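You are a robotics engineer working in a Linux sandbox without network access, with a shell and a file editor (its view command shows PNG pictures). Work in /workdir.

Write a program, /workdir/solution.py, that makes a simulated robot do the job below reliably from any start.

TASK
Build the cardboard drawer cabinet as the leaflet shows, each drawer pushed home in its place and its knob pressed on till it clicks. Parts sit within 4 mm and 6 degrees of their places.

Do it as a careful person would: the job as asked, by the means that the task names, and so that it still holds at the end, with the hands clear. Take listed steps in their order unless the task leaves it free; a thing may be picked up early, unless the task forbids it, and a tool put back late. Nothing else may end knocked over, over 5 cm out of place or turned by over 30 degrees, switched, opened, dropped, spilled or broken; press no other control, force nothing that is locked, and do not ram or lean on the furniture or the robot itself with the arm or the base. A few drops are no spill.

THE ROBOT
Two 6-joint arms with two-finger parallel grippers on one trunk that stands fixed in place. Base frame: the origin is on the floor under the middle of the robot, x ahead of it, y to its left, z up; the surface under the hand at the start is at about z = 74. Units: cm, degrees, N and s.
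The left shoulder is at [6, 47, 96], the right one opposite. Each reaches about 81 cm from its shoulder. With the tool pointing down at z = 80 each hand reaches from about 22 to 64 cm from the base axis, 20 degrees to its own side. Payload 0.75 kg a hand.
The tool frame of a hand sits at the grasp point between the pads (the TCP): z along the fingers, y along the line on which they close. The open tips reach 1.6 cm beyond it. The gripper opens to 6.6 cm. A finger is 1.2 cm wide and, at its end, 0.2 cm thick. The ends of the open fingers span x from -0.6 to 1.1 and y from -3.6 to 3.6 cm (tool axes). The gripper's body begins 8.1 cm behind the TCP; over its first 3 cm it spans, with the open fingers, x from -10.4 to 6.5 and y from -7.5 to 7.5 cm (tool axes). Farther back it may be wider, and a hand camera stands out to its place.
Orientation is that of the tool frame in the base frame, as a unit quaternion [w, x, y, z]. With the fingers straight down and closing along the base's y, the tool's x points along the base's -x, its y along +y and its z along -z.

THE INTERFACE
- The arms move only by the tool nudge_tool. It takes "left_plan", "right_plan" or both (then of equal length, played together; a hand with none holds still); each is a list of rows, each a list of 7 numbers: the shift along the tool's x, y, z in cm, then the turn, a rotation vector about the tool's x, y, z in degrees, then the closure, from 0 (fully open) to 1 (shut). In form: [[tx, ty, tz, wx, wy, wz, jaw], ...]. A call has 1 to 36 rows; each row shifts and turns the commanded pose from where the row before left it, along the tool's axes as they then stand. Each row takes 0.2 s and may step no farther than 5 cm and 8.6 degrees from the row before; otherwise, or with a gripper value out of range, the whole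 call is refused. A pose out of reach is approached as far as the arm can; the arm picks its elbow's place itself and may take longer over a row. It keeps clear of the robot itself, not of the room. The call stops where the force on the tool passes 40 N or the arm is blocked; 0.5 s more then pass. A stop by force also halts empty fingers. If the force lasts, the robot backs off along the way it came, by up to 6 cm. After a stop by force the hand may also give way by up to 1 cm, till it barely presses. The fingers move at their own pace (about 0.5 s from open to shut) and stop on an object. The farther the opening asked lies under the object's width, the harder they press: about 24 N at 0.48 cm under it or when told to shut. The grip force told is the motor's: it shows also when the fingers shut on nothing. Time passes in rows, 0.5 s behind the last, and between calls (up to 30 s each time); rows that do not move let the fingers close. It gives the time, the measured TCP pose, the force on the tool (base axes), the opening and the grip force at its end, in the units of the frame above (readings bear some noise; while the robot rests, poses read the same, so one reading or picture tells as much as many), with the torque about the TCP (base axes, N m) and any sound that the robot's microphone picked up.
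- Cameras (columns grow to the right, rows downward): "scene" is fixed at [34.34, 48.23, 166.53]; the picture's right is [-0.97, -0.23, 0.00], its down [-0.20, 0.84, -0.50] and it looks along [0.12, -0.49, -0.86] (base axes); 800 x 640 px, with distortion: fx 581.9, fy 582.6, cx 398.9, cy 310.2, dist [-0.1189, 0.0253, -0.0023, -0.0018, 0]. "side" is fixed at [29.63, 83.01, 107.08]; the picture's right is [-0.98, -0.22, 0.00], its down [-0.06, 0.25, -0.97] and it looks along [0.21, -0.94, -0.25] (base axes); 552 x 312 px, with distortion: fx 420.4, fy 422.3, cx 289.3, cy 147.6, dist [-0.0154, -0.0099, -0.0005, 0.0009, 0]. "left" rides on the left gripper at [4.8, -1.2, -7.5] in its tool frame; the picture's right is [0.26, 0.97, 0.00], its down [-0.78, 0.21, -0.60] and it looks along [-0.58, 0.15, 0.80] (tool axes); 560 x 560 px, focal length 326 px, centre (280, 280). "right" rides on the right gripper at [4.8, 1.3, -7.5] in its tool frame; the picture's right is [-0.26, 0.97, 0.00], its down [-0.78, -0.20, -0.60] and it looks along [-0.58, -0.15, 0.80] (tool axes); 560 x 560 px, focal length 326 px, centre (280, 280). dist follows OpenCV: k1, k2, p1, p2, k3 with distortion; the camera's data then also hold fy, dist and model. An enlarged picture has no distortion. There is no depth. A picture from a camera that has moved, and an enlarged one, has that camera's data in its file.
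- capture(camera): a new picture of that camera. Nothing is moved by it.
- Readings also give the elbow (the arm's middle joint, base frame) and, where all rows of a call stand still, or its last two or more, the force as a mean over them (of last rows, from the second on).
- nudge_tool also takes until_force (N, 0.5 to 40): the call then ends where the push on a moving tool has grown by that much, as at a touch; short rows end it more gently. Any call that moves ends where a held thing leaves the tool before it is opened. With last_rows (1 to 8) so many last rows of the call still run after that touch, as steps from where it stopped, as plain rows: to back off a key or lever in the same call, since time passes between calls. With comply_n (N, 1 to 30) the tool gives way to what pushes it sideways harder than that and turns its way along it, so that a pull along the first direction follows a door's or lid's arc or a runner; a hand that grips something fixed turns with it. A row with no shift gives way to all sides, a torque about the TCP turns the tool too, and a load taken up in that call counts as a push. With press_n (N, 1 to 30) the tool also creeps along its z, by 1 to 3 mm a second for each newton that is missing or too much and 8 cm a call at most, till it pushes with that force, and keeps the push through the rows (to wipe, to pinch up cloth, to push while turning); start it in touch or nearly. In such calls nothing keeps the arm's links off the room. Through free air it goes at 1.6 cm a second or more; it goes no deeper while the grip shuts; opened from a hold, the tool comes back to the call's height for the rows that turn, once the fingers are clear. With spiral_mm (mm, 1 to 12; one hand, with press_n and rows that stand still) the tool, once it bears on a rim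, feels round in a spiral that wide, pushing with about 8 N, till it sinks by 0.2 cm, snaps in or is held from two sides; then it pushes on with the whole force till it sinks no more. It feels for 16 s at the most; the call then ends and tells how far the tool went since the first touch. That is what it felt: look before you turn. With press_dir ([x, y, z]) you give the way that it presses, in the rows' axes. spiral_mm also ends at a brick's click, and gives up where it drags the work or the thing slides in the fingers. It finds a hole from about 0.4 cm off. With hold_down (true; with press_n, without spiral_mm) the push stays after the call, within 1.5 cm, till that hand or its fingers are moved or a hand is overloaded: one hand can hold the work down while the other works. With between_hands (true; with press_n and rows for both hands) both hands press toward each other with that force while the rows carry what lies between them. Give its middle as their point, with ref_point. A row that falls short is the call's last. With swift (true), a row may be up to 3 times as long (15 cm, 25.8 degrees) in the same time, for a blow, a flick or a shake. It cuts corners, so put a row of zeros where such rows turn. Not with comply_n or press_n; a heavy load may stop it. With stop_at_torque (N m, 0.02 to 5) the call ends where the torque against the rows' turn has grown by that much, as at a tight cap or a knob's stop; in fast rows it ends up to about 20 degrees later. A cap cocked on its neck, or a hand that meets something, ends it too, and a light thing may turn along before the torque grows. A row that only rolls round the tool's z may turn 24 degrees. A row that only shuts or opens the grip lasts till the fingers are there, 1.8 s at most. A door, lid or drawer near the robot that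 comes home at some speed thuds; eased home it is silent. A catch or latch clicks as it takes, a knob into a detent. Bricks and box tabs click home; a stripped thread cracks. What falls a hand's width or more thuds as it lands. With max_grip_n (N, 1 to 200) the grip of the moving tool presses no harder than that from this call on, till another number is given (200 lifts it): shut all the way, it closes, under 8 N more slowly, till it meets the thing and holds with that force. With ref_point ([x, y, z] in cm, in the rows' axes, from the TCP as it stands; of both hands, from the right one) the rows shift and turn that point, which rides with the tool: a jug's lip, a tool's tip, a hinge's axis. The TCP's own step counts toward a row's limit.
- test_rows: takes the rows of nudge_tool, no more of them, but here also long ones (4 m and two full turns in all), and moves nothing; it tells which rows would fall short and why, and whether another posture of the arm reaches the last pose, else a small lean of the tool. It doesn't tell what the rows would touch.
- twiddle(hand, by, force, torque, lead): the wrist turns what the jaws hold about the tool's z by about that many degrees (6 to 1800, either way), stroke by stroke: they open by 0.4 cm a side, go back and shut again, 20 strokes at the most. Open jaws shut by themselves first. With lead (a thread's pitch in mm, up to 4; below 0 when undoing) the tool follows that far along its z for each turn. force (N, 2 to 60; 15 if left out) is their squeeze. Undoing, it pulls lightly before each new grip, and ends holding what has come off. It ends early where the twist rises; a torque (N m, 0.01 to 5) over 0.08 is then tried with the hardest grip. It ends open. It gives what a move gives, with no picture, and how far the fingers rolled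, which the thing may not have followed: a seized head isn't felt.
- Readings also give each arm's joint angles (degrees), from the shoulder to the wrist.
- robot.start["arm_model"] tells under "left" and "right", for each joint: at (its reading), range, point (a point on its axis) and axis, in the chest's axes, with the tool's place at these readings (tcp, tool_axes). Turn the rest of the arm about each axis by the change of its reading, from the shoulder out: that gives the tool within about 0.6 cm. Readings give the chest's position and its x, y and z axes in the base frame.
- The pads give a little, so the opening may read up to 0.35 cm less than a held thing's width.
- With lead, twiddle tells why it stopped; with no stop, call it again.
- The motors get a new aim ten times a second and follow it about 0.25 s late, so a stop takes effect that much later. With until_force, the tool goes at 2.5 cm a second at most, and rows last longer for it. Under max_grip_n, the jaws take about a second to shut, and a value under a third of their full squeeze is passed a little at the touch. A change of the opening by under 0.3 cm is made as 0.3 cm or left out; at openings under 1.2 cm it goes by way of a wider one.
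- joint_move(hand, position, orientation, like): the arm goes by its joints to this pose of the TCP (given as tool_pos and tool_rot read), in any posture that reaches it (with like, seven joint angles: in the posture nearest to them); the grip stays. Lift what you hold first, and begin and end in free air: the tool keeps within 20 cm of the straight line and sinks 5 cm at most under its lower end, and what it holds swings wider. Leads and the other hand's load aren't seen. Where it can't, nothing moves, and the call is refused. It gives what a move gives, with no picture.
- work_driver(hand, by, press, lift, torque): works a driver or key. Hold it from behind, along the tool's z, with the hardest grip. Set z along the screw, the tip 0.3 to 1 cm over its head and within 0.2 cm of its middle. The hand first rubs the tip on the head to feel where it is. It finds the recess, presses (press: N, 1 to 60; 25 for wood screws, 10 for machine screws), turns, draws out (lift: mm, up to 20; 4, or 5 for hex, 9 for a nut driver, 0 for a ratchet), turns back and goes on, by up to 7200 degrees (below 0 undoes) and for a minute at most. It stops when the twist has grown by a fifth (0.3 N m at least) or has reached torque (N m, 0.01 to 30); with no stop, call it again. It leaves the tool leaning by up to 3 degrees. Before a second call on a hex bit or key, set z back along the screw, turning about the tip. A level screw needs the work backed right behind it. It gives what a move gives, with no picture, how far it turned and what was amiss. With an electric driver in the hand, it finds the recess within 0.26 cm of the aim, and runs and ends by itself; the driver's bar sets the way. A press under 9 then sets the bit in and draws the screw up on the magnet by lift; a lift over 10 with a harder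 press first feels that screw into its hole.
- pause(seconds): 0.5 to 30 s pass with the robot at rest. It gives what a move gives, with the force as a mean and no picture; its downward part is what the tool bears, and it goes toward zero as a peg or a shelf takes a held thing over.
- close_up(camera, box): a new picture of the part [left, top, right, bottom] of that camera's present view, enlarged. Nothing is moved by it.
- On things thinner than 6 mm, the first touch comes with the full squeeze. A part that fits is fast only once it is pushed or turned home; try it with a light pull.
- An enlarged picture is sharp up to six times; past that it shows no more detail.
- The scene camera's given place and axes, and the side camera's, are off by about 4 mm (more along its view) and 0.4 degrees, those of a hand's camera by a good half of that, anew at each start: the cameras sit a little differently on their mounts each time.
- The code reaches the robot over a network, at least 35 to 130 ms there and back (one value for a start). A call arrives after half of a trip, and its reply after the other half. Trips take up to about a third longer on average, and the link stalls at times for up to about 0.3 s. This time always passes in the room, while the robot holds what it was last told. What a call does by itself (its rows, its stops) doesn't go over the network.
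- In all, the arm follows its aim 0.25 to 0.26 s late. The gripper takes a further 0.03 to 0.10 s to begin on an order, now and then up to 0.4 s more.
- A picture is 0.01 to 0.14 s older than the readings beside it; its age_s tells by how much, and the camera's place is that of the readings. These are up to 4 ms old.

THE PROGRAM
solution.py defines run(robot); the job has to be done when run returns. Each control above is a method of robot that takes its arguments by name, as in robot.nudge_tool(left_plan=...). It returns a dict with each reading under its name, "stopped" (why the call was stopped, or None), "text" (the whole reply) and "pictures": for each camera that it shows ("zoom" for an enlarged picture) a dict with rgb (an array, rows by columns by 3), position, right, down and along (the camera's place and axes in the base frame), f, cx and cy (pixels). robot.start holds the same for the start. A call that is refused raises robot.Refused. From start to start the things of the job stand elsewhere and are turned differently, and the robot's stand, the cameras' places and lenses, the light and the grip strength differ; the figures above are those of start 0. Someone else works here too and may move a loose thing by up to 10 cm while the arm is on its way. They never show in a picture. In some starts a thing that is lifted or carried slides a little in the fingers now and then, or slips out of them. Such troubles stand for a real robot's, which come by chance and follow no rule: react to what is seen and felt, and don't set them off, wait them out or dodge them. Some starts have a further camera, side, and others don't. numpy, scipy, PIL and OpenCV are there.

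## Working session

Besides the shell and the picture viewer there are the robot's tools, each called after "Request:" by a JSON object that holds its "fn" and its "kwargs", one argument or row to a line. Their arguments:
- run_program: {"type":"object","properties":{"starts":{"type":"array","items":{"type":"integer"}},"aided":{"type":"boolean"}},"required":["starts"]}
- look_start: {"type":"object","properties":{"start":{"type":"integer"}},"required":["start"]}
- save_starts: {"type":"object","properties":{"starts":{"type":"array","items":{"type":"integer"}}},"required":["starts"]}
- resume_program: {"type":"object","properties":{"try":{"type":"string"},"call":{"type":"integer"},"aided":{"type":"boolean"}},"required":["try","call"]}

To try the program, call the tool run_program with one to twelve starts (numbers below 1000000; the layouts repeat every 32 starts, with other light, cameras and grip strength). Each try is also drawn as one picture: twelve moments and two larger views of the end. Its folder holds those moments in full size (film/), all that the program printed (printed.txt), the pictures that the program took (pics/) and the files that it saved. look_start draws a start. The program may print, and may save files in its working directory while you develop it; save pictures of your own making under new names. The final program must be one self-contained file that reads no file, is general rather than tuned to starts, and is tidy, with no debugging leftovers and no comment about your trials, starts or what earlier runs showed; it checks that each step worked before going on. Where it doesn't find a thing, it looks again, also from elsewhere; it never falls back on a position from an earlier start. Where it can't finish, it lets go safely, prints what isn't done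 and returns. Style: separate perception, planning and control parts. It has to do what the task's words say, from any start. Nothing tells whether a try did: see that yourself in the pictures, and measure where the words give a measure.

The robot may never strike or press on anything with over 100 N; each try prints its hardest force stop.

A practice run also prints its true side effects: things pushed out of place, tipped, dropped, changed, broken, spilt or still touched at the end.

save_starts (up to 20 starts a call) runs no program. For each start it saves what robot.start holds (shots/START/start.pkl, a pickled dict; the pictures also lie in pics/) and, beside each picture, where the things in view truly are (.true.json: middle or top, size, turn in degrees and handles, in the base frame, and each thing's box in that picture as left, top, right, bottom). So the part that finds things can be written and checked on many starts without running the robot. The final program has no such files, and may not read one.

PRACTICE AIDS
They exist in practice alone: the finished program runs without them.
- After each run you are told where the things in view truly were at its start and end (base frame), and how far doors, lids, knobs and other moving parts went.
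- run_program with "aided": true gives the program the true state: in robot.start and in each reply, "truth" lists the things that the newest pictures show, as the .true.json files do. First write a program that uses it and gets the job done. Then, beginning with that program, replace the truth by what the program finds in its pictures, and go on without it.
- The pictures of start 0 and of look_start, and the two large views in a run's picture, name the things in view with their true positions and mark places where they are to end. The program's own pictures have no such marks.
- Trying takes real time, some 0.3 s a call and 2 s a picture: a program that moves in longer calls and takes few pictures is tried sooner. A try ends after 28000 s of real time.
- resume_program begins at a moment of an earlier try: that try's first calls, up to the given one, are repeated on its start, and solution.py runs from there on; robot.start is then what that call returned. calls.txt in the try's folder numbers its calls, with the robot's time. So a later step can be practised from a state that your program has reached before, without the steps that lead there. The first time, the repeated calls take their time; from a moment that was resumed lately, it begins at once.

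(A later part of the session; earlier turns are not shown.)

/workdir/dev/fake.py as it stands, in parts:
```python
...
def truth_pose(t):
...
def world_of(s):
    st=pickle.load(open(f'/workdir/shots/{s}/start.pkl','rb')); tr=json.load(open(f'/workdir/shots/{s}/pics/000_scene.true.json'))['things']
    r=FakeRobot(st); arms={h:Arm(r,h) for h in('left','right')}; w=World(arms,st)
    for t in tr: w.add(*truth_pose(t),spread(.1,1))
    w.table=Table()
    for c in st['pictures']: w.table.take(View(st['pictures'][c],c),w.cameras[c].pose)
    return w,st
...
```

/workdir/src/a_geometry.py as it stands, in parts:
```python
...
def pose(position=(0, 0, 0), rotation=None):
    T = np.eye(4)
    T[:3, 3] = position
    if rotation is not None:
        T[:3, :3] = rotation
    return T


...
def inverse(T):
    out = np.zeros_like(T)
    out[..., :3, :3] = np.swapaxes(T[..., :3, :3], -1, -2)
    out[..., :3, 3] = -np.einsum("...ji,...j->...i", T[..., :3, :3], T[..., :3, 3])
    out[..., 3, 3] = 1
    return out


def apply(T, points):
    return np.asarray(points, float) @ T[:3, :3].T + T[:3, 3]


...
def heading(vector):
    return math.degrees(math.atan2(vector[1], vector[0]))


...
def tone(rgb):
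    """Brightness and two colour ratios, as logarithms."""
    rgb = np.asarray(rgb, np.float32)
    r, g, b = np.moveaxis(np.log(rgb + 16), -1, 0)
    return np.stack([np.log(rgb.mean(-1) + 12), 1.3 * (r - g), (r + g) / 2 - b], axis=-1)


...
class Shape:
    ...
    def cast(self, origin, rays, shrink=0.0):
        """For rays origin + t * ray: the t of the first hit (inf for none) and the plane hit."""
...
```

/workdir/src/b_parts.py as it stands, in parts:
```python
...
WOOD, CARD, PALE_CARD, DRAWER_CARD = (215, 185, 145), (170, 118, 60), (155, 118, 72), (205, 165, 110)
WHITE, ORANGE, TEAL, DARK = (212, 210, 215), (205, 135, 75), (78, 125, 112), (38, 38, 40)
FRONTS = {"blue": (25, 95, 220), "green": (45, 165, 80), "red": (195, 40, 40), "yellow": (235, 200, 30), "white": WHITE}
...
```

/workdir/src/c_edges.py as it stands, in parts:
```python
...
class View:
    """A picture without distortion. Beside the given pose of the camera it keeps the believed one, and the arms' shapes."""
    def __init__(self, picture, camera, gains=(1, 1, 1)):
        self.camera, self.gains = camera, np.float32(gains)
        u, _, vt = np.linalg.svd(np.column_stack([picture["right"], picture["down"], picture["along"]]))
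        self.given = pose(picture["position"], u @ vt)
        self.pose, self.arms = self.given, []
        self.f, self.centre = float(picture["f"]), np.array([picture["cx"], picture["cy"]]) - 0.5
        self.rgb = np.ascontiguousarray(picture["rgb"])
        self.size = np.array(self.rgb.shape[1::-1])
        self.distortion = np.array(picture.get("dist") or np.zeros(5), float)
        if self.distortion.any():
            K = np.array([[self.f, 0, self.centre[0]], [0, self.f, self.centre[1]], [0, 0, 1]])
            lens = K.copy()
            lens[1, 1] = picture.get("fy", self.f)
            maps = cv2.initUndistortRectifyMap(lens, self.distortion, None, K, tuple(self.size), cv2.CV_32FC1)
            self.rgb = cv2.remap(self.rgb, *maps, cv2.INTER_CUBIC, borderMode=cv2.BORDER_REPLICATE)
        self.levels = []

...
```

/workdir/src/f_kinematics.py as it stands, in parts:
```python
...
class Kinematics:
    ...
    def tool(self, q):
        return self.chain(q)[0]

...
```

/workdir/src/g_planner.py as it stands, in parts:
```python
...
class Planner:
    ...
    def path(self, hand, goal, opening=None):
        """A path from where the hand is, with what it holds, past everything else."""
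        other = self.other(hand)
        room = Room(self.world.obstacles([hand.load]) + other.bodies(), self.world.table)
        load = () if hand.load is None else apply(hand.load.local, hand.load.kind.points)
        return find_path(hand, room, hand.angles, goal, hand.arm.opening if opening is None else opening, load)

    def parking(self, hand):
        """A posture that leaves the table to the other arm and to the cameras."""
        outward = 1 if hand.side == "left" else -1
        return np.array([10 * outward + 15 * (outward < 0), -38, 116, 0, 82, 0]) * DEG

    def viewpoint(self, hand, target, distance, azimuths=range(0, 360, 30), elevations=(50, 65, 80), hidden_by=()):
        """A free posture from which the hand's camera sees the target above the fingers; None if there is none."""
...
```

```bash
cd /workdir; python - <<'E'
import re
s=open('src/c_edges.py').read()
s=s.replace('self.distortion = np.array(picture.get("dist") or np.zeros(5), float)','self.distortion = np.zeros(5) if picture.get("dist") is None else np.array(picture["dist"], float)')
open('src/c_edges.py','w').write(s)
E
cd dev; cat > t2.py <<'E'
from fake import *
for s in (0,3,7,14):
    w,st=world_of(s); P=Planner(w)
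    print(s,'right',w.table.right)
    for h in w.hands.values():
        t=time.time(); q=P.parking(h); p=P.path(h,q); print(h.side,h.arm.kinematics.tool(q)[:3,3],None if p is None else len(p),'%.2f'%(time.time()-t))
        az=heading(h.arm.kinematics.shoulder-w.plinth.middle)
        for d,a,e in ((26,(-20,0,20),(50,60)),(19,(50,70),(45,60)),(22,(-50,-70),(45,60))):
            t=time.time(); q=P.viewpoint(h,w.plinth.middle,d,[az+x for x in a],e); p=None if q is None else P.path(h,q)
            print('  ',None if q is None else (q/DEG).round(),None if p is None else len(p),'%.2f'%(time.time()-t))
E
python t2.py
```

```text
0 right -66.0
left [ 28.09  50.89 110.81] 1 0.01
   [-44.  45.  50.  -8.  68. -39.] 1 0.01
   [-49.  50.  53.   6.  51. -97.] 1 0.01
   [-28.  49.  65. -55.  52. -88.] 1 0.01
right [ 28.34 -45.05 110.81] 1 0.00
   [42. 38. 62.  8. 62. 38.] 1 0.01
   [ 32.  56.  43.  24.  69. -83.] 1 0.01
   [ 56.  52.  48. -24.  70.  54.] 1 0.01
3 right -64.5
left [ 28.08  50.87 110.83] 1 0.00
   [-52.  42.  54.  -2.  71. -24.] 1 0.01
   [-54.  49.  54.   5.  58. -77.] 1 0.01
   [-33.  43.  76. -59.  50. -82.] 1 0.01
right [ 28.33 -45.07 110.83] 1 0.00
   [50. 31. 72. -5. 67. 10.] 1 0.01
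   [27. 56. 51. 43. 81. 19.] 1 0.01
   [53. 43. 58. -9. 73. 44.] 1 0.01
7 right -73.5
left [ 28.1   50.89 110.82] 1 0.00
   [-55.  46.  52.   3.  60. -26.] 1 0.01
   [ -61.   52.   57.   29.   40. -115.] 1 0.01
   [ -38.   51.   59.  -48.   46. -116.] 1 0.01
right [ 28.35 -45.05 110.82] 1 0.00
   [ 48.  30.  76. -12.  68.  -2.] 1 0.01
   [20. 52. 59. 44. 78. 16.] 1 0.01
   [47. 39. 65. -9. 70. 45.] 1 0.01
14 right -65.0
left [ 28.11  50.9  110.83] 1 0.00
   [-49.  47.  44.  -2.  76. -23.] 1 0.01
   [-51.  54.  45.   5.  62. -76.] 1 0.01
   [-31.  46.  71. -57.  51. -85.] 1 0.01
right [ 28.36 -45.04 110.83] 1 0.00
   [45. 34. 68.  2. 65. 23.] 1 0.01
   [24. 52. 64. 54. 66. 48.] 1 0.01
   [49. 44. 57. -6. 67. 60.] 1 0.01
```

Request:
{"fn": "run_program", "kwargs": {
  "starts": [0,3,5,7,14,24,31,12],
  "aided": true
}}

```text
start 0: the program ran to its end; ended at 57 s after 40 calls; force stops 0; side effects: none; picture: runs/012_start0/film.png
truly, at the start (base frame, cm): cabinet plinth middle [54.2, -1.8, 75.7], turned 26.0 degrees; cabinet wall middle [53.8, 36.9, 77.4], turned -90.0 degrees; cabinet wall middle [53.8, 33.0, 77.4], turned -90.0 degrees; cabinet wall middle [53.8, 29.1, 77.4], turned -90.0 degrees; cabinet wall middle [53.8, 25.2, 77.4], turned -90.0 degrees; cabinet wall middle [53.8, 21.3, 77.4], turned -90.0 degrees; cabinet wall middle [53.8, 17.4, 77.4], turned -90.0 degrees; cabinet wall middle [53.8, 13.5, 77.4], turned -90.0 degrees; cabinet back middle [63.8, 25.2, 80.5], turned -90.0 degrees; cabinet deck middle [64.1, -28.7, 75.8], turned 102.0 degrees; cabinet roof middle [40.7, 25.2, 76.3], turned -90.0 degrees; wide blue drawer middle [50.9, -39.8, 79.1], turned -88.0 degrees; wide green drawer middle [50.4, -27.8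, 79.1], turned -88.0 degrees; narrow red drawer middle [42.6, -34.1, 79.1], turned -88.0 degrees; narrow yellow drawer middle [45.7, -50.2, 78.8], turned -170.0 degrees; narrow white drawer middle [42.3, -23.3, 79.1], turned -127.0 degrees
truly, at the end (base frame, cm): cabinet plinth middle [54.2, -1.8, 75.7], turned 26.0 degrees; cabinet wall middle [53.8, 36.9, 77.4], turned -90.0 degrees; cabinet wall middle [53.8, 33.0, 77.4], turned -90.0 degrees; cabinet wall middle [53.8, 29.1, 77.4], turned -90.0 degrees; cabinet wall middle [53.8, 25.2, 77.4], turned -90.0 degrees; cabinet wall middle [53.8, 21.3, 77.4], turned -90.0 degrees; cabinet wall middle [53.8, 17.4, 77.4], turned -90.0 degrees; cabinet wall middle [53.8, 13.5, 77.4], turned -90.0 degrees; cabinet back middle [63.8, 25.2, 80.5], turned -90.0 degrees; cabinet deck middle [64.1, -28.7, 75.8], turned 102.0 degrees; cabinet roof middle [40.7, 25.2, 76.3], turned -90.0 degrees; wide blue drawer middle [50.9, -39.8, 79.1], turned -88.0 degrees; wide green drawer middle [50.4, -27.8, 79.1], turned -88.0 degrees; narrow red drawer middle [42.6, -34.1, 79.1], turned -88.0 degrees; narrow yellow drawer middle [45.7, -50.2, 78.8], turned -170.0 degrees; narrow white drawer middle [42.3, -23.3, 79.1], turned -127.0 degrees

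start 3: the program ran to its end; ended at 59 s after 40 calls; force stops 0; side effects: none; picture: runs/012_start3/film.png
truly, at the start (base frame, cm): cabinet plinth middle [47.0, -4.0, 75.7], turned 168.0 degrees; cabinet wall middle [47.1, 36.2, 77.4], turned -92.0 degrees; cabinet wall middle [47.0, 32.3, 77.4], turned -92.0 degrees; cabinet wall middle [46.8, 28.4, 77.4], turned -92.0 degrees; cabinet wall middle [46.6, 24.5, 77.4], turned -92.0 degrees; cabinet wall middle [46.5, 20.6, 77.4], turned -92.0 degrees; cabinet wall middle [46.3, 16.7, 77.4], turned -92.0 degrees; cabinet wall middle [46.1, 12.8, 77.4], turned -92.0 degrees; cabinet back middle [56.6, 24.0, 80.5], turned -92.0 degrees; cabinet deck middle [61.2, -34.6, 75.8], turned 167.0 degrees; cabinet roof middle [33.5, 25.0, 76.3], turned -92.0 degrees; wide blue drawer middle [45.8, -40.8, 79.1], turned -90.0 degrees; wide green drawer middle [45.8, -28.8, 79.1], turned -90.0 degrees; narrow red drawer middle [36.6, -30.6, 79.1], turned 12.0 degrees; narrow yellow drawer middle [37.8, -44.0, 79.1], turned -90.0 degrees; narrow white drawer middle [35.5, -14.0, 76.5], turned 104.0 degrees
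truly, at the end (base frame, cm): cabinet plinth middle [47.0, -4.0, 75.7], turned 168.0 degrees; cabinet wall middle [47.1, 36.2, 77.4], turned -92.0 degrees; cabinet wall middle [47.0, 32.3, 77.4], turned -92.0 degrees; cabinet wall middle [46.8, 28.4, 77.4], turned -92.0 degrees; cabinet wall middle [46.6, 24.5, 77.4], turned -92.0 degrees; cabinet wall middle [46.5, 20.6, 77.4], turned -92.0 degrees; cabinet wall middle [46.3, 16.7, 77.4], turned -92.0 degrees; cabinet wall middle [46.1, 12.8, 77.4], turned -92.0 degrees; cabinet back middle [56.6, 24.0, 80.5], turned -92.0 degrees; cabinet deck middle [61.2, -34.6, 75.8], turned 167.0 degrees; cabinet roof middle [33.5, 25.0, 76.3], turned -92.0 degrees; wide blue drawer middle [45.8, -40.8, 79.1], turned -90.0 degrees; wide green drawer middle [45.8, -28.8, 79.1], turned -90.0 degrees; narrow red drawer middle [36.6, -30.6, 79.1], turned 12.0 degrees; narrow yellow drawer middle [37.8, -44.0, 79.1], turned -90.0 degrees; narrow white drawer middle [35.5, -14.0, 76.5], turned 104.0 degrees

start 5: the program ran to its end; ended at 57 s after 40 calls; force stops 0; side effects: none; picture: runs/012_start5/film.png
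truly, at the start (base frame, cm): cabinet plinth middle [52.5, -10.8, 75.7], turned 99.0 degrees; cabinet wall middle [48.8, 31.9, 77.4], turned -90.0 degrees; cabinet wall middle [48.8, 28.0, 77.4], turned -90.0 degrees; cabinet wall middle [48.8, 24.1, 77.4], turned -90.0 degrees; cabinet wall middle [48.8, 20.2, 77.4], turned -90.0 degrees; cabinet wall middle [48.8, 16.3, 77.4], turned -90.0 degrees; cabinet wall middle [48.8, 12.4, 77.4], turned -90.0 degrees; cabinet wall middle [48.8, 8.5, 77.4], turned -90.0 degrees; cabinet back middle [58.8, 20.2, 80.5], turned -90.0 degrees; cabinet deck middle [57.8, -46.6, 75.8], turned 98.0 degrees; cabinet roof middle [33.7, 18.0, 76.3], turned 90.0 degrees; wide blue drawer middle [45.8, -45.8, 79.1], turned -90.0 degrees; wide green drawer middle [45.8, -33.8, 79.1], turned -90.0 degrees; narrow red drawer middle [37.8, -39.8, 79.1], turned -90.0 degrees; narrow yellow drawer middle [37.7, -56.0, 78.8], turned 170.0 degrees; narrow white drawer middle [36.5, -23.1, 78.9], turned 169.0 degrees
truly, at the end (base frame, cm): cabinet plinth middle [52.5, -10.8, 75.7], turned 99.0 degrees; cabinet wall middle [48.8, 31.9, 77.4], turned -90.0 degrees; cabinet wall middle [48.8, 28.0, 77.4], turned -90.0 degrees; cabinet wall middle [48.8, 24.1, 77.4], turned -90.0 degrees; cabinet wall middle [48.8, 20.2, 77.4], turned -90.0 degrees; cabinet wall middle [48.8, 16.3, 77.4], turned -90.0 degrees; cabinet wall middle [48.8, 12.4, 77.4], turned -90.0 degrees; cabinet wall middle [48.8, 8.5, 77.4], turned -90.0 degrees; cabinet back middle [58.8, 20.2, 80.5], turned -90.0 degrees; cabinet deck middle [57.8, -46.6, 75.8], turned 98.0 degrees; cabinet roof middle [33.7, 18.0, 76.3], turned 90.0 degrees; wide blue drawer middle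 [45.8, -45.8, 79.1], turned -90.0 degrees; wide green drawer middle [45.8, -33.8, 79.1], turned -90.0 degrees; narrow red drawer middle [37.8, -39.8, 79.1], turned -90.0 degrees; narrow yellow drawer middle [37.7, -56.0, 78.8], turned 170.0 degrees; narrow white drawer middle [36.5, -23.1, 78.9], turned 169.0 degrees

start 7: the program ran to its end; ended at 56 s after 40 calls; force stops 0; side effects: none; picture: runs/012_start7/film.png
truly, at the start (base frame, cm): cabinet plinth middle [50.3, -9.9, 75.7], turned -29.0 degrees; cabinet wall middle [48.3, 30.5, 77.4], turned -89.0 degrees; cabinet wall middle [48.3, 26.6, 77.4], turned -89.0 degrees; cabinet wall middle [48.4, 22.7, 77.4], turned -89.0 degrees; cabinet wall middle [48.5, 18.8, 77.4], turned -89.0 degrees; cabinet wall middle [48.5, 14.9, 77.4], turned -89.0 degrees; cabinet wall middle [48.6, 11.0, 77.4], turned -89.0 degrees; cabinet wall middle [48.7, 7.1, 77.4], turned -89.0 degrees; cabinet back middle [58.5, 19.0, 80.5], turned -89.0 degrees; cabinet deck middle [55.8, -33.7, 75.8], turned 92.0 degrees; cabinet roof middle [35.3, 18.6, 76.3], turned -89.0 degrees; wide blue drawer middle [44.1, -45.0, 79.1], turned -91.0 degrees; wide green drawer middle [44.2, -33.0, 79.1], turned -91.0 degrees; narrow red drawer middle [36.1, -38.9, 79.1], turned -91.0 degrees; narrow yellow drawer middle [35.9, -52.9, 79.1], turned 137.0 degrees; narrow white drawer middle [36.3, -29.7, 79.1], turned -91.0 degrees
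truly, at the end (base frame, cm): cabinet plinth middle [50.3, -9.9, 75.7], turned -29.0 degrees; cabinet wall middle [48.3, 30.5, 77.4], turned -89.0 degrees; cabinet wall middle [48.3, 26.6, 77.4], turned -89.0 degrees; cabinet wall middle [48.4, 22.7, 77.4], turned -89.0 degrees; cabinet wall middle [48.5, 18.8, 77.4], turned -89.0 degrees; cabinet wall middle [48.5, 14.9, 77.4], turned -89.0 degrees; cabinet wall middle [48.6, 11.0, 77.4], turned -89.0 degrees; cabinet wall middle [48.7, 7.1, 77.4], turned -89.0 degrees; cabinet back middle [58.5, 19.0, 80.5], turned -89.0 degrees; cabinet deck middle [55.8, -33.7, 75.8], turned 92.0 degrees; cabinet roof middle [35.3, 18.6, 76.3], turned -89.0 degrees; wide blue drawer middle [44.1, -45.0, 79.1], turned -91.0 degrees; wide green drawer middle [44.2, -33.0, 79.1], turned -91.0 degrees; narrow red drawer middle [36.1, -38.9, 79.1], turned -91.0 degrees; narrow yellow drawer middle [35.9, -52.9, 79.1], turned 137.0 degrees; narrow white drawer middle [36.3, -29.7, 79.1], turned -91.0 degrees

start 14: the program ran to its end; ended at 55 s after 40 calls; force stops 0; side effects: none; picture: runs/012_start14/film.png
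truly, at the start (base frame, cm): cabinet plinth middle [50.6, -3.4, 75.7], turned -69.0 degrees; cabinet wall middle [48.3, 36.9, 77.4], turned -87.0 degrees; cabinet wall middle [48.5, 33.0, 77.4], turned -87.0 degrees; cabinet wall middle [48.7, 29.1, 77.4], turned -87.0 degrees; cabinet wall middle [48.8, 25.2, 77.4], turned -87.0 degrees; cabinet wall middle [49.0, 21.3, 77.4], turned -87.0 degrees; cabinet wall middle [49.2, 17.4, 77.4], turned -87.0 degrees; cabinet wall middle [49.4, 13.5, 77.4], turned -87.0 degrees; cabinet back middle [58.8, 25.7, 80.5], turned -87.0 degrees; cabinet deck middle [60.7, -35.8, 75.8], turned 175.0 degrees; cabinet roof middle [36.6, 26.6, 76.3], turned 92.0 degrees; wide blue drawer middle [44.5, -42.0, 79.1], turned -97.0 degrees; wide green drawer middle [46.0, -30.1, 79.1], turned -97.0 degrees; narrow red drawer middle [36.2, -17.5, 78.5], turned -28.0 degrees; narrow yellow drawer middle [35.7, -46.8, 79.1], turned -161.0 degrees; narrow white drawer middle [37.2, -36.3, 79.1], turned -61.0 degrees
truly, at the end (base frame, cm): cabinet plinth middle [50.6, -3.4, 75.7], turned -69.0 degrees; cabinet wall middle [48.3, 36.9, 77.4], turned -87.0 degrees; cabinet wall middle [48.5, 33.0, 77.4], turned -87.0 degrees; cabinet wall middle [48.7, 29.1, 77.4], turned -87.0 degrees; cabinet wall middle [48.8, 25.2, 77.4], turned -87.0 degrees; cabinet wall middle [49.0, 21.3, 77.4], turned -87.0 degrees; cabinet wall middle [49.2, 17.4, 77.4], turned -87.0 degrees; cabinet wall middle [49.4, 13.5, 77.4], turned -87.0 degrees; cabinet back middle [58.8, 25.7, 80.5], turned -87.0 degrees; cabinet deck middle [60.7, -35.8, 75.8], turned 175.0 degrees; cabinet roof middle [36.6, 26.6, 76.3], turned 92.0 degrees; wide blue drawer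 middle [44.5, -42.0, 79.1], turned -97.0 degrees; wide green drawer middle [46.0, -30.1, 79.1], turned -97.0 degrees; narrow red drawer middle [36.2, -17.5, 78.5], turned -28.0 degrees; narrow yellow drawer middle [35.7, -46.8, 79.1], turned -161.0 degrees; narrow white drawer middle [37.2, -36.3, 79.1], turned -61.0 degrees

start 24: the program ran to its end; ended at 56 s after 40 calls; force stops 0; side effects: none; picture: runs/012_start24/film.png
truly, at the start (base frame, cm): cabinet plinth middle [48.5, -5.8, 75.7], turned -95.0 degrees; cabinet wall middle [43.7, 36.0, 77.4], turned -88.0 degrees; cabinet wall middle [43.8, 32.1, 77.4], turned -88.0 degrees; cabinet wall middle [44.0, 28.2, 77.4], turned -88.0 degrees; cabinet wall middle [44.2, 24.3, 77.4], turned -88.0 degrees; cabinet wall middle [44.3, 20.4, 77.4], turned -88.0 degrees; cabinet wall middle [44.5, 16.5, 77.4], turned -88.0 degrees; cabinet wall middle [44.6, 12.6, 77.4], turned -88.0 degrees; cabinet back middle [54.1, 24.7, 80.5], turned -88.0 degrees; cabinet deck middle [51.2, -40.6, 75.8], turned -80.0 degrees; cabinet roof middle [31.0, 23.7, 76.3], turned -88.0 degrees; wide blue drawer middle [40.8, -40.8, 79.1], turned -90.0 degrees; wide green drawer middle [40.8, -28.8, 79.1], turned -90.0 degrees; narrow red drawer middle [25.9, -32.5, 79.1], turned 103.0 degrees; narrow yellow drawer middle [32.8, -44.0, 79.1], turned -90.0 degrees; narrow white drawer middle [26.7, -18.6, 78.9], turned -111.0 degrees
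truly, at the end (base frame, cm): cabinet plinth middle [48.5, -5.8, 75.7], turned -95.0 degrees; cabinet wall middle [43.7, 36.0, 77.4], turned -88.0 degrees; cabinet wall middle [43.8, 32.1, 77.4], turned -88.0 degrees; cabinet wall middle [44.0, 28.2, 77.4], turned -88.0 degrees; cabinet wall middle [44.2, 24.3, 77.4], turned -88.0 degrees; cabinet wall middle [44.3, 20.4, 77.4], turned -88.0 degrees; cabinet wall middle [44.5, 16.5, 77.4], turned -88.0 degrees; cabinet wall middle [44.6, 12.6, 77.4], turned -88.0 degrees; cabinet back middle [54.1, 24.7, 80.5], turned -88.0 degrees; cabinet deck middle [51.2, -40.6, 75.8], turned -80.0 degrees; cabinet roof middle [31.0, 23.7, 76.3], turned -88.0 degrees; wide blue drawer middle [40.8, -40.8, 79.1], turned -90.0 degrees; wide green drawer middle [40.8, -28.8, 79.1], turned -90.0 degrees; narrow red drawer middle [25.9, -32.5, 79.1], turned 103.0 degrees; narrow yellow drawer middle [32.8, -44.0, 79.1], turned -90.0 degrees; narrow white drawer middle [26.7, -18.6, 78.9], turned -111.0 degrees

start 31: the program ran to its end; ended at 60 s after 40 calls; force stops 0; side effects: none; picture: runs/012_start31/film.png
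truly, at the start (base frame, cm): cabinet plinth middle [54.0, -2.2, 75.7], turned -115.0 degrees; cabinet wall middle [48.8, 36.9, 77.4], turned -90.0 degrees; cabinet wall middle [48.8, 33.0, 77.4], turned -90.0 degrees; cabinet wall middle [48.8, 29.1, 77.4], turned -90.0 degrees; cabinet wall middle [48.8, 25.2, 77.4], turned -90.0 degrees; cabinet wall middle [48.8, 21.3, 77.4], turned -90.0 degrees; cabinet wall middle [48.8, 17.4, 77.4], turned -90.0 degrees; cabinet wall middle [48.8, 13.5, 77.4], turned -90.0 degrees; cabinet back middle [58.8, 25.2, 80.5], turned -90.0 degrees; cabinet deck middle [55.9, -34.8, 75.8], turned -90.0 degrees; cabinet roof middle [35.7, 25.2, 76.3], turned -90.0 degrees; wide blue drawer middle [43.6, -41.8, 79.1], turned -2.0 degrees; wide green drawer middle [45.8, -28.8, 79.1], turned -90.0 degrees; narrow red drawer middle [37.8, -34.8, 79.1], turned -90.0 degrees; narrow yellow drawer middle [43.5, -56.4, 76.5], turned -105.0 degrees; narrow white drawer middle [36.4, -18.9, 78.9], turned -47.0 degrees
truly, at the end (base frame, cm): cabinet plinth middle [54.0, -2.2, 75.7], turned -115.0 degrees; cabinet wall middle [48.8, 36.9, 77.4], turned -90.0 degrees; cabinet wall middle [48.8, 33.0, 77.4], turned -90.0 degrees; cabinet wall middle [48.8, 29.1, 77.4], turned -90.0 degrees; cabinet wall middle [48.8, 25.2, 77.4], turned -90.0 degrees; cabinet wall middle [48.8, 21.3, 77.4], turned -90.0 degrees; cabinet wall middle [48.8, 17.4, 77.4], turned -90.0 degrees; cabinet wall middle [48.8, 13.5, 77.4], turned -90.0 degrees; cabinet back middle [58.8, 25.2, 80.5], turned -90.0 degrees; cabinet deck middle [55.9, -34.8, 75.8], turned -90.0 degrees; cabinet roof middle [35.7, 25.2, 76.3], turned -90.0 degrees; wide blue drawer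 middle [43.6, -41.8, 79.1], turned -2.0 degrees; wide green drawer middle [45.8, -28.8, 79.1], turned -90.0 degrees; narrow red drawer middle [37.8, -34.8, 79.1], turned -90.0 degrees; narrow yellow drawer middle [43.5, -56.4, 76.5], turned -105.0 degrees; narrow white drawer middle [36.4, -18.9, 78.9], turned -47.0 degrees

start 12: the program ran to its end; ended at 62 s after 40 calls; force stops 0; side effects: none; picture: runs/012_start12/film.png
truly, at the start (base frame, cm): cabinet plinth middle [51.9, -4.7, 75.7], turned -139.0 degrees; cabinet wall middle [51.8, 35.8, 77.4], turned -87.0 degrees; cabinet wall middle [52.0, 31.9, 77.4], turned -87.0 degrees; cabinet wall middle [52.2, 28.0, 77.4], turned -87.0 degrees; cabinet wall middle [52.4, 24.2, 77.4], turned -87.0 degrees; cabinet wall middle [52.6, 20.3, 77.4], turned -87.0 degrees; cabinet wall middle [52.8, 16.4, 77.4], turned -87.0 degrees; cabinet wall middle [53.0, 12.5, 77.4], turned -87.0 degrees; cabinet back middle [62.4, 24.7, 80.5], turned -87.0 degrees; cabinet deck middle [65.5, -42.2, 75.8], turned -78.0 degrees; cabinet roof middle [39.3, 23.5, 76.3], turned -87.0 degrees; wide blue drawer middle [50.8, -40.8, 79.1], turned -90.0 degrees; wide green drawer middle [50.8, -28.8, 79.1], turned -90.0 degrees; narrow red drawer middle [42.8, -34.8, 79.1], turned -90.0 degrees; narrow yellow drawer middle [44.0, -55.9, 76.5], turned -89.0 degrees; narrow white drawer middle [42.8, -25.6, 79.1], turned -90.0 degrees
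truly, at the end (base frame, cm): cabinet plinth middle [51.9, -4.7, 75.7], turned -139.0 degrees; cabinet wall middle [51.8, 35.8, 77.4], turned -87.0 degrees; cabinet wall middle [52.0, 31.9, 77.4], turned -87.0 degrees; cabinet wall middle [52.2, 28.0, 77.4], turned -87.0 degrees; cabinet wall middle [52.4, 24.2, 77.4], turned -87.0 degrees; cabinet wall middle [52.6, 20.3, 77.4], turned -87.0 degrees; cabinet wall middle [52.8, 16.4, 77.4], turned -87.0 degrees; cabinet wall middle [53.0, 12.5, 77.4], turned -87.0 degrees; cabinet back middle [62.4, 24.7, 80.5], turned -87.0 degrees; cabinet deck middle [65.5, -42.2, 75.8], turned -78.0 degrees; cabinet roof middle [39.3, 23.5, 76.3], turned -87.0 degrees; wide blue drawer middle [50.8, -40.8, 79.1], turned -90.0 degrees; wide green drawer middle [50.8, -28.8, 79.1], turned -90.0 degrees; narrow red drawer middle [42.8, -34.8, 79.1], turned -90.0 degrees; narrow yellow drawer middle [44.0, -55.9, 76.5], turned -89.0 degrees; narrow white drawer middle [42.8, -25.6, 79.1], turned -90.0 degrees
```

```bash
cd /workdir; cat runs/012_start0/log.txt; ls runs/012_start0 runs/012_start0/o; du -sh runs; df -h /workdir | tail -1
```

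```text
  #9 scene plinth sup 0.61 n 449 col 0.65 ok [-0.08 -0.76 -0.02] [-0.3  0.1  0.4] 0.1s
  #10 side plinth sup 0.59 n 465 col 0.64 ok [-0.12  0.24 -0.2 ] [ 0.  -0.1 -0.2] 0.1s
  #11 left plinth sup 0.54 n 463 col 0.58 ok [-0.5  -0.42  0.78] [-2.4  2.7  2.1] 0.1s
left [-0.46  0.63 -0.03  2.84  0.65  0.87]
  #12 left plinth sup 0.63 n 436 col 0.65 ok [-0.05  0.14 -0.27] [ 0.1  0.5 -0.6] 0.1s
left [-0.78  0.57 -0.1   3.77  0.91 -0.18]
  #13 left plinth sup 0.57 n 453 col 0.58 ok [ 0.45  0.24 -0.07] [-0.2 -0.   0.3] 0.1s
left [-0.96  0.53 -0.22  3.91  1.39 -0.39]
  #14 left wall sup 0.40 n 128 col 0.23 NO [-0.47 -0.25 -0.18] [ 0.  -0.6  1.1] 0.0s
  #14 left wall sup 0.46 n 125 col 0.33 NO [-0.48 -0.2  -0.1 ] [-0.   0.3  0.6] 0.0s
  #14 left wall sup 0.66 n 121 col 0.27 NO [-0.33  0.48  0.06] [0.2 0.6 0.1] 0.0s
  #14 left wall sup 0.53 n 134 col 0.39 NO [-0.53 -0.31 -0.31] [-0.1  0.1 -0. ] 0.0s
  #14 left wall sup 0.57 n 143 col 0.43 NO [-0.4  -0.32 -0.33] [-0.1 -1.4 -0. ] 0.0s
  #14 left wall sup 0.58 n 159 col 0.45 ok [-0.23 -0.31  0.23] [-0.1  1.8 -0. ] 0.0s
     surprise 35
  #14 left wall sup 0.69 n 85 col 0.47 ok [-0.19 -0.19 -0.14] [ 0.  -0.1  0.2] 0.0s
  #14 left back sup 0.42 n 329 col 0.51 ok [-0.08  0.32 -0.13] [-0.4 -0.6  0.4] 0.0s
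  #14 left roof sup 0.70 n 414 col 0.30 NO [-0.3  -0.24 -0.06] [ 0.2 -0.4 -0.1] 0.0s
left [-1.01  0.69 -0.52  3.81  1.42 -0.44]
  #15 left wall sup 0.48 n 170 col 0.10 NO [ 0.25 -0.22 -0.07] [ 0.3 -0.2 -0.1] 0.0s
  #15 left wall sup 0.55 n 167 col 0.15 NO [-0.29 -0.06 -0.23] [-0.4  0.4  0. ] 0.0s
  #15 left wall sup 0.54 n 163 col 0.17 NO [ 0.28 -0.11 -0.03] [ 0.1 -0.3  0.1] 0.0s
  #15 left wall sup 0.67 n 63 col 0.23 NO [-0.17 -0.07 -0.02] [-0.2 -0.  -0.5] 0.0s
  #15 left wall sup 0.00 n 0 col 0.00 -- [-0.  0.  0.] [0. 0. 0.] 0.0s
  #15 left wall sup 0.55 n 104 col 0.39 NO [-0.3   0.01 -0.11] [-0.   0.2 -0. ] 0.0s
  #15 left wall sup 0.76 n 95 col 0.44 NO [ 0.    0.06 -0.03] [ 0.1 -0.7 -0.2] 0.0s
  #15 left roof sup 0.80 n 414 col 0.33 NO [-0.17 -0.25  0.04] [-0.4 -0.3 -0.1] 0.0s
left [-1.01  0.69 -0.52  3.81  1.42 -0.44]
  #16 left roof sup 0.62 n 476 col 0.34 NO [-0.66 -0.38 -0.29] [ 0.1 -0.2 -0.1] 0.1s
  #17 right plinth sup 0.53 n 461 col 0.69 ok [ 0.19 -0.33 -0.03] [ 0.7 -0.3 -3.1] 0.1s
right [-0.25 -0.09 -0.08  1.13  0.63 -3.97]
  #18 right plinth sup 0.53 n 472 col 0.60 ok [-0.08  0.08  0.07] [0.  0.2 0.3] 0.1s
right [-0.29 -0.09  0.05  1.21  0.36 -4.13]
  #19 right plinth sup 0.64 n 446 col 0.74 ok [ 0.01  0.01 -0.  ] [-0.  -0.2 -0. ] 0.0s
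right [-0.31 -0.1   0.06  1.23  0.37 -4.18]
right [-0.31 -0.1   0.06  1.23  0.37 -4.18]
right [-0.31 -0.1   0.06  1.23  0.37 -4.18]
  #22 right deck sup 0.51 n 488 col 0.77 ok [0.09 0.29 0.21] [-0.4 -0.  -0. ] 0.1s
right [-0.33 -0.01  0.    1.23  0.36 -4.18]
right [-0.33 -0.01  0.    1.23  0.36 -4.18]
runs/012_start0:
calls.txt
film
film.png
log.txt
o
out.pkl
pics
printed.txt
solution.py

runs/012_start0/o:
009.jpg
010.jpg
011.jpg
012.jpg
013.jpg
014.jpg
015.jpg
016.jpg
017.jpg
018.jpg
019.jpg
022.jpg
982M	runs
/dev/vda        252G  2.8G   79G   4% /
```

View /workdir/runs/012_start3/film.png

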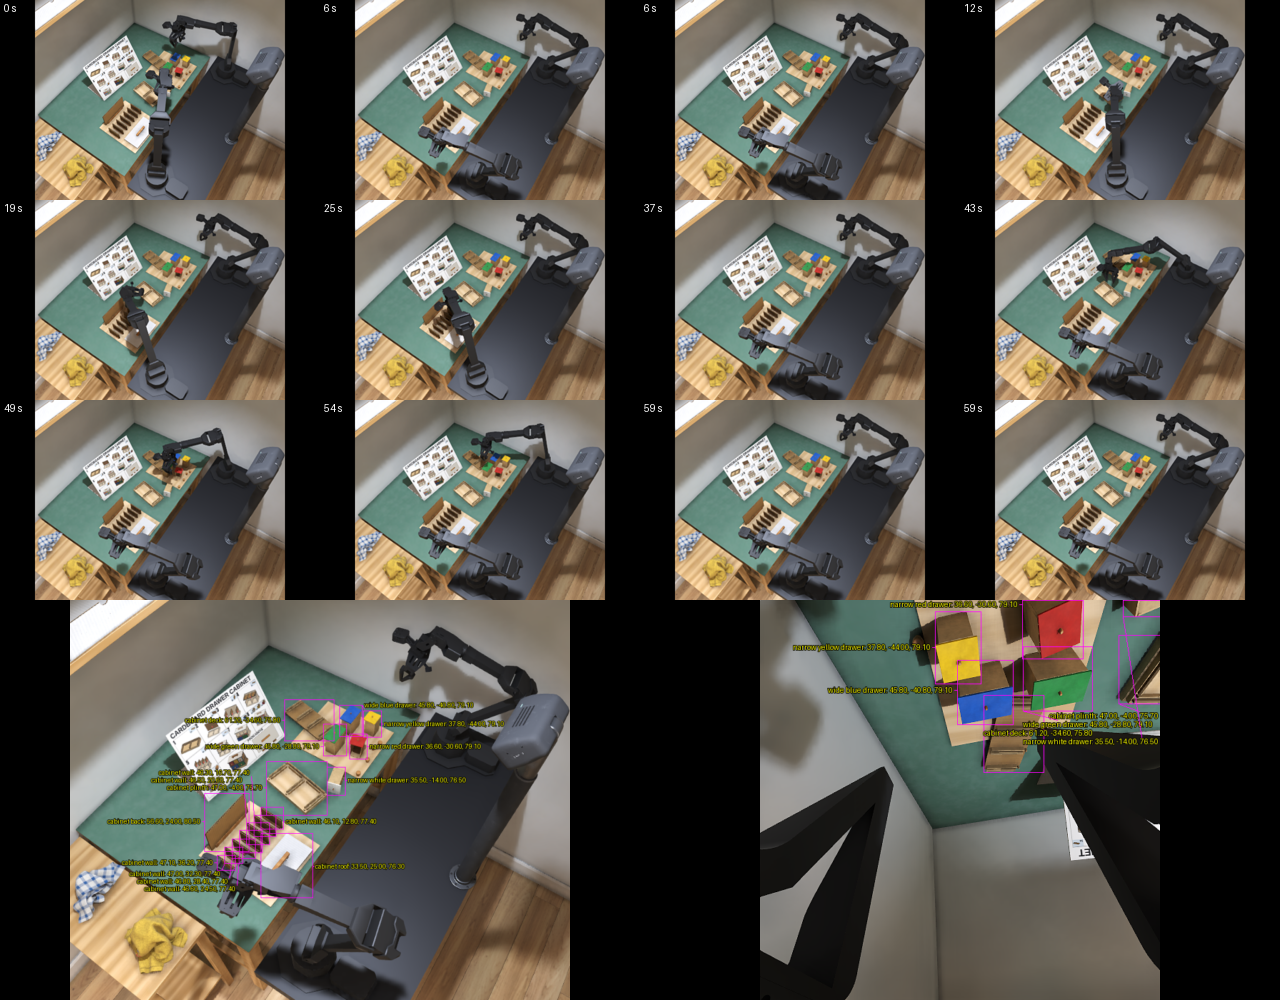

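```bash
cd /workdir; cat mont.py; python mont.py v/m.png 3 620 runs/012_start0/o/{011,014,015,016,019,022}.jpg
```

```text
import sys,cv2,numpy as np
def mont(files,out,cols=2,w=None,label=True):
    ims=[cv2.imread(f) if isinstance(f,str) else f for f in files]
    w=w or ims[0].shape[1]
    ims=[cv2.resize(i,(w,int(i.shape[0]*w/i.shape[1])),interpolation=cv2.INTER_AREA if i.shape[1]>w else cv2.INTER_CUBIC) for i in ims]
    h=max(i.shape[0] for i in ims)
    rows=-(-len(ims)//cols)
    M=np.zeros((rows*h,cols*w,3),np.uint8)
    for k,i in enumerate(ims):
        if label and isinstance(files[k],str): cv2.putText(i,'/'.join(files[k].split('/')[-2:])[-34:],(3,14),0,0.45,(0,255,255),1)
        M[k//cols*h:k//cols*h+i.shape[0],k%cols*w:k%cols*w+w]=i
    cv2.imwrite(out,M)
if __name__=='__main__':
    mont(sys.argv[4:],sys.argv[1],int(sys.argv[2]),int(sys.argv[3]) or None)
```

View /workdir/v/m.png

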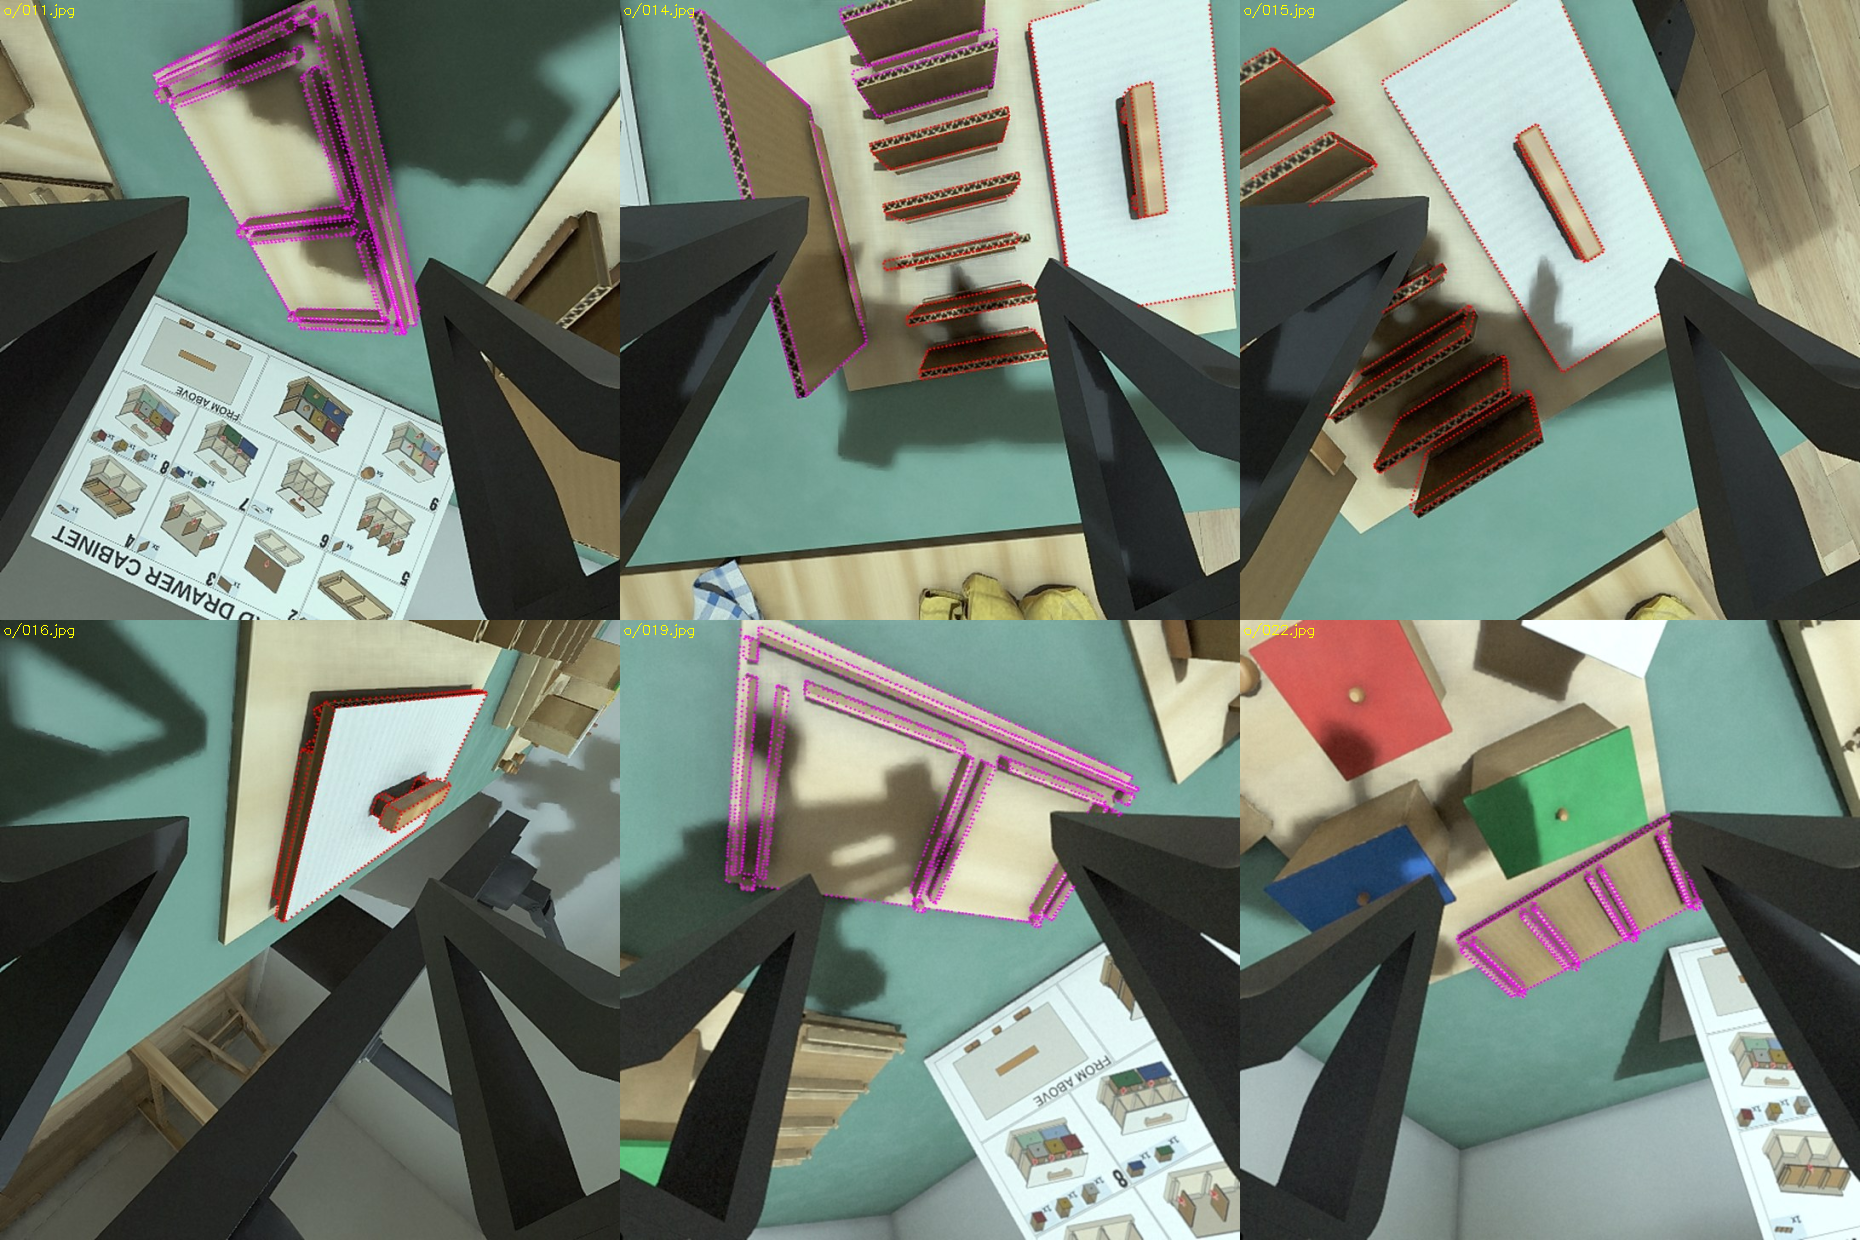

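```bash
cd /workdir/dev; cat > surv.py <<'E'
"""survey data loader"""
import sys,pickle,glob,time
sys.path.insert(0,'/workdir/src'); sys.path.insert(0,'/workdir')
from fake import *
def load(d):
    D=pickle.load(open(d+'/out.pkl','rb')); st=D['start']
    kin={h:Kinematics(h,st) for h in('left','right')}
    views=[]
    for e in D['views']:
        v=View(e['pic'],e['camera'],e['gains']); v.pose=e['final']; v.tag=e['tag']; v.early=e['pose']; v.pic=e['pic']
        v.arms=[b for s,q in e['arms'] for b in kin[s].bodies(q,6.6)[:1 if s==e['camera'] else 4]]
        views.append(v)
    return views,D['truth'],st
RUNS=sorted(glob.glob('/workdir/runs/012_*'))
E
cat > col1.py <<'E'
from surv import *
import b_parts as B
names={v:k for k,v in dict(WOOD=B.WOOD,CARD=B.CARD,PALE=B.PALE_CARD,DCARD=B.DRAWER_CARD,WHITE=B.WHITE,ORANGE=B.ORANGE,**{k:v for k,v in B.FRONTS.items() if k!='white'}).items()}
rows=[]
for d in RUNS:
    views,truth,st=load(d)
    things=[truth_pose(t)+(t,) for t in truth if t['tilt']==0]
    others=[truth_pose(t) for t in truth if t['tilt']!=0]
    for vi,v in enumerate(views):
        if v.tag=='full': continue
        px=np.stack(np.meshgrid(np.arange(0,v.size[0],3),np.arange(0,v.size[1],3)),-1); sh=px.shape[:2]; px=px.reshape(-1,2)
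        rays=v.rays(px)@v.pose[:3,:3].T; o=v.pose[:3,3]
        near=np.full(len(px),np.inf); lab=np.full(len(px),-1); info={}
        bodies=[(k.shape,T,k.name) for k,T,_ in things]+[(k.shape,T,None) for k,T in others]+[(s,T,None) for s,T in v.arms]
        for bi,(s,T,n) in enumerate(bodies):
            b=inverse(T); r,p=s.cast(apply(b,o),rays@b[:3,:3].T,0 if n else -.6); f=(r<near)&(r>0); near[f]=r[f]; lab[f]=(bi*1000+p[f]) if n else -2
        L=lab.reshape(sh); core=(ndimage.minimum_filter(L,3)==ndimage.maximum_filter(L,3)).ravel()
        rgb=cv2.GaussianBlur(v.rgb,(0,0),1)[px[:,1],px[:,0]].astype(np.float32)
        for l in np.unique(lab[core]):
            if l<0: continue
            s,T,n=bodies[l//1000]; p=l%1000; paints=[c for x in s.solids for c in x.paints]; m=core&(lab==l)
            nz=(T[:3,:3]@s.planes[p,:3])[2]
            rows.append((d[-2:],vi,v.camera,n,names[paints[p]],nz,rgb[m]))
        t=(74-o[2])/rays[:,2]; P=o+rays*t[:,None]; m=core&(lab==-1)&(t>0)&(P[:,0]>30)&(P[:,0]<70)&(np.abs(P[:,1])<60)
        tn=tone(rgb); mt=m&(tn[:,1]<-.12)&(rgb[:,1]>35)
        rows.append((d[-2:],vi,v.camera,'table','TEAL',1,rgb[mt]))
        rows.append((d[-2:],vi,v.camera,'tray','TRAY',1,rgb[m&(tn[:,1]>-.05)&(tn[:,2]>.05)&(rgb[:,1]>60)]))
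pickle.dump(rows,open('col.pkl','wb'))
E
time python col1.py; cat > col2.py <<'E'
from surv import *
rows=pickle.load(open('col.pkl','rb'))
def lit(a): 
    return np.median(a[a.sum(1)>=np.percentile(a.sum(1),60)],0).round().astype(int) if len(a)>30 else None
for run in sorted({r[0] for r in rows})[:4]:
    for cam in ('scene','side','left','right'):
        for vi in sorted({r[1] for r in rows if r[0]==run and r[2]==cam})[:4]:
            out=[]
            for n,p in (('table','TEAL'),('plinth','WOOD'),('roof','WHITE'),('tray','TRAY')):
                a=[r[6] for r in rows if r[:2]==(run,vi) and r[3]==n and r[4]==p and r[5]>.9]
                out.append(str(lit(np.concatenate(a)) if a else None).ljust(14))
            print(run,cam.ljust(5),vi,*out)
E
python col2.py
```

```text
12 scene 1 [109 157 147]  [254 237 196]  None           [241 214 173] 
12 scene 2 [108 156 146]  [253 229 190]  [250 254 255]  [237 214 177] 
12 scene 3 [111 159 149]  [252 228 188]  [248 254 254]  [239 212 173] 
12 side  5 [ 92 136 124]  [222 203 164]  None           [207 185 147] 
12 side  6 [ 94 139 127]  [226 207 168]  [222 232 239]  [212 193 157] 
12 side  7 [ 98 143 131]  [226 206 167]  [224 234 241]  [222 202 164] 
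12 left  8 [ 78 108  96]  [183 155 119]  None           [178 150 117] 
12 left  9 [ 87 119 106]  [183 154 119]  None           [195 165 126] 
12 left  10 [ 87 119 106]  [212 184 148]  [213 209 211]  [210 185 156] 
12 left  11 [ 96 133 117]  None           [216 212 212]  [208 179 147] 
12 right 14 [ 86 121 113]  [194 174 144]  None           [188 169 136] 
12 right 15 [ 87 123 113]  [215 195 166]  [206 209 215]  [199 177 144] 
12 right 16 [ 80 114 105]  [187 167 137]  [196 200 206]  [193 173 144] 
12 right 17 [ 88 124 115]  [200 179 147]  [208 211 218]  [188 165 132] 
14 scene 1 [115 158 147]  [240 230 195]  None           [237 210 175] 
14 scene 2 [ 91 128 119]  [216 192 159]  [216 217 225]  [208 185 152] 
14 scene 3 [127 171 162]  [240 226 192]  [240 241 241]  [239 227 197] 
14 side  5 [123 169 155]  [255 243 204]  None           [255 230 191] 
14 side  6 [ 99 138 127]  [233 206 166]  [230 231 237]  [229 203 164] 
14 side  7 [118 162 150]  [251 222 180]  [251 252 254]  [241 214 175] 
14 left  8 [ 73 106  98]  [176 156 126]  None           [170 149 120] 
14 left  9 [ 89 130 120]  [207 184 148]  None           None          
14 left  10 [102 145 135]  [229 209 179]  None           [239 223 198] 
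14 left  11 [109 153 143]  None           [212 217 225]  [211 193 168] 
14 right 14 [ 98 147 146]  [210 205 181]  None           [217 214 192] 
14 right 15 [ 94 144 141]  [204 211 196]  [198 219 232]  [199 198 177] 
14 right 16 [102 154 152]  [214 210 187]  None           [219 223 203] 
14 right 17 [103 154 153]  None           None           [212 206 180] 
24 scene 1 [ 89 116  96]  [217 177 129]  None           [210 174 151] 
24 scene 2 [ 92 120  98]  [221 180 133]  [219 204 194]  [210 179 151] 
24 scene 3 [101 129 108]  [221 181 134]  [225 210 199]  [219 185 142] 
24 side  5 [ 93 123 101]  [229 189 138]  None           [213 184 168] 
24 side  6 [ 96 127 104]  [229 189 138]  [228 214 203]  [219 186 156] 
24 side  7 [101 133 110]  [230 188 138]  [233 219 208]  [218 180 134] 
24 left  8 [ 98 125 103]  [233 186 135]  None           [227 189 174] 
24 left  9 [ 97 122 102]  [221 175 126]  None           [205 189 176] 
24 left  10 [118 146 123]  [254 221 166]  [254 236 224]  [254 216 161] 
24 left  11 [106 134 111]  None           [252 231 219]  [235 191 148] 
24 right 14 [ 86 121 107]  [201 179 141]  None           [198 175 140] 
24 right 15 [ 93 130 115]  [214 194 158]  None           [215 191 149] 
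24 right 16 [ 91 126 112]  [92 77 55]     None           [201 177 136] 
24 right 17 [ 89 124 109]  [203 182 143]  None           [198 174 139] 
31 scene 1 [ 99 143 139]  [228 211 182]  None           [206 188 159] 
31 scene 2 [ 94 138 134]  [218 201 172]  [221 232 248]  [204 189 164] 
31 scene 3 [ 94 137 132]  [209 192 163]  [212 222 238]  [203 184 159] 
31 side  5 [ 85 120 113]  [210 185 153]  None           [189 164 136] 
31 side  6 [ 87 124 117]  [211 185 153]  [207 209 221]  [192 171 144] 
31 side  7 [ 92 130 122]  [211 186 155]  [213 214 225]  [208 184 152] 
31 left  8 [ 74 108 104]  [181 159 134]  None           [174 154 132] 
31 left  9 [ 85 122 119]  [189 167 139]  None           [178 160 139] 
31 left  10 [ 79 112 111]  [180 160 137]  [185 189 206]  [179 163 146] 
31 left  11 [ 79 113 110]  None           [183 186 202]  [178 162 145] 
31 right 14 [109 152 149]  [241 214 182]  None           [232 207 179] 
31 right 15 [ 91 126 123]  [209 190 173]  None           [230 207 179] 
31 right 16 [ 98 136 133]  [231 205 175]  None           [254 231 201] 
31 right 17 [107 147 145]  None           None           [201 176 149] 
real	0m12.014s
user	0m23.144s
sys	0m0.402s
```

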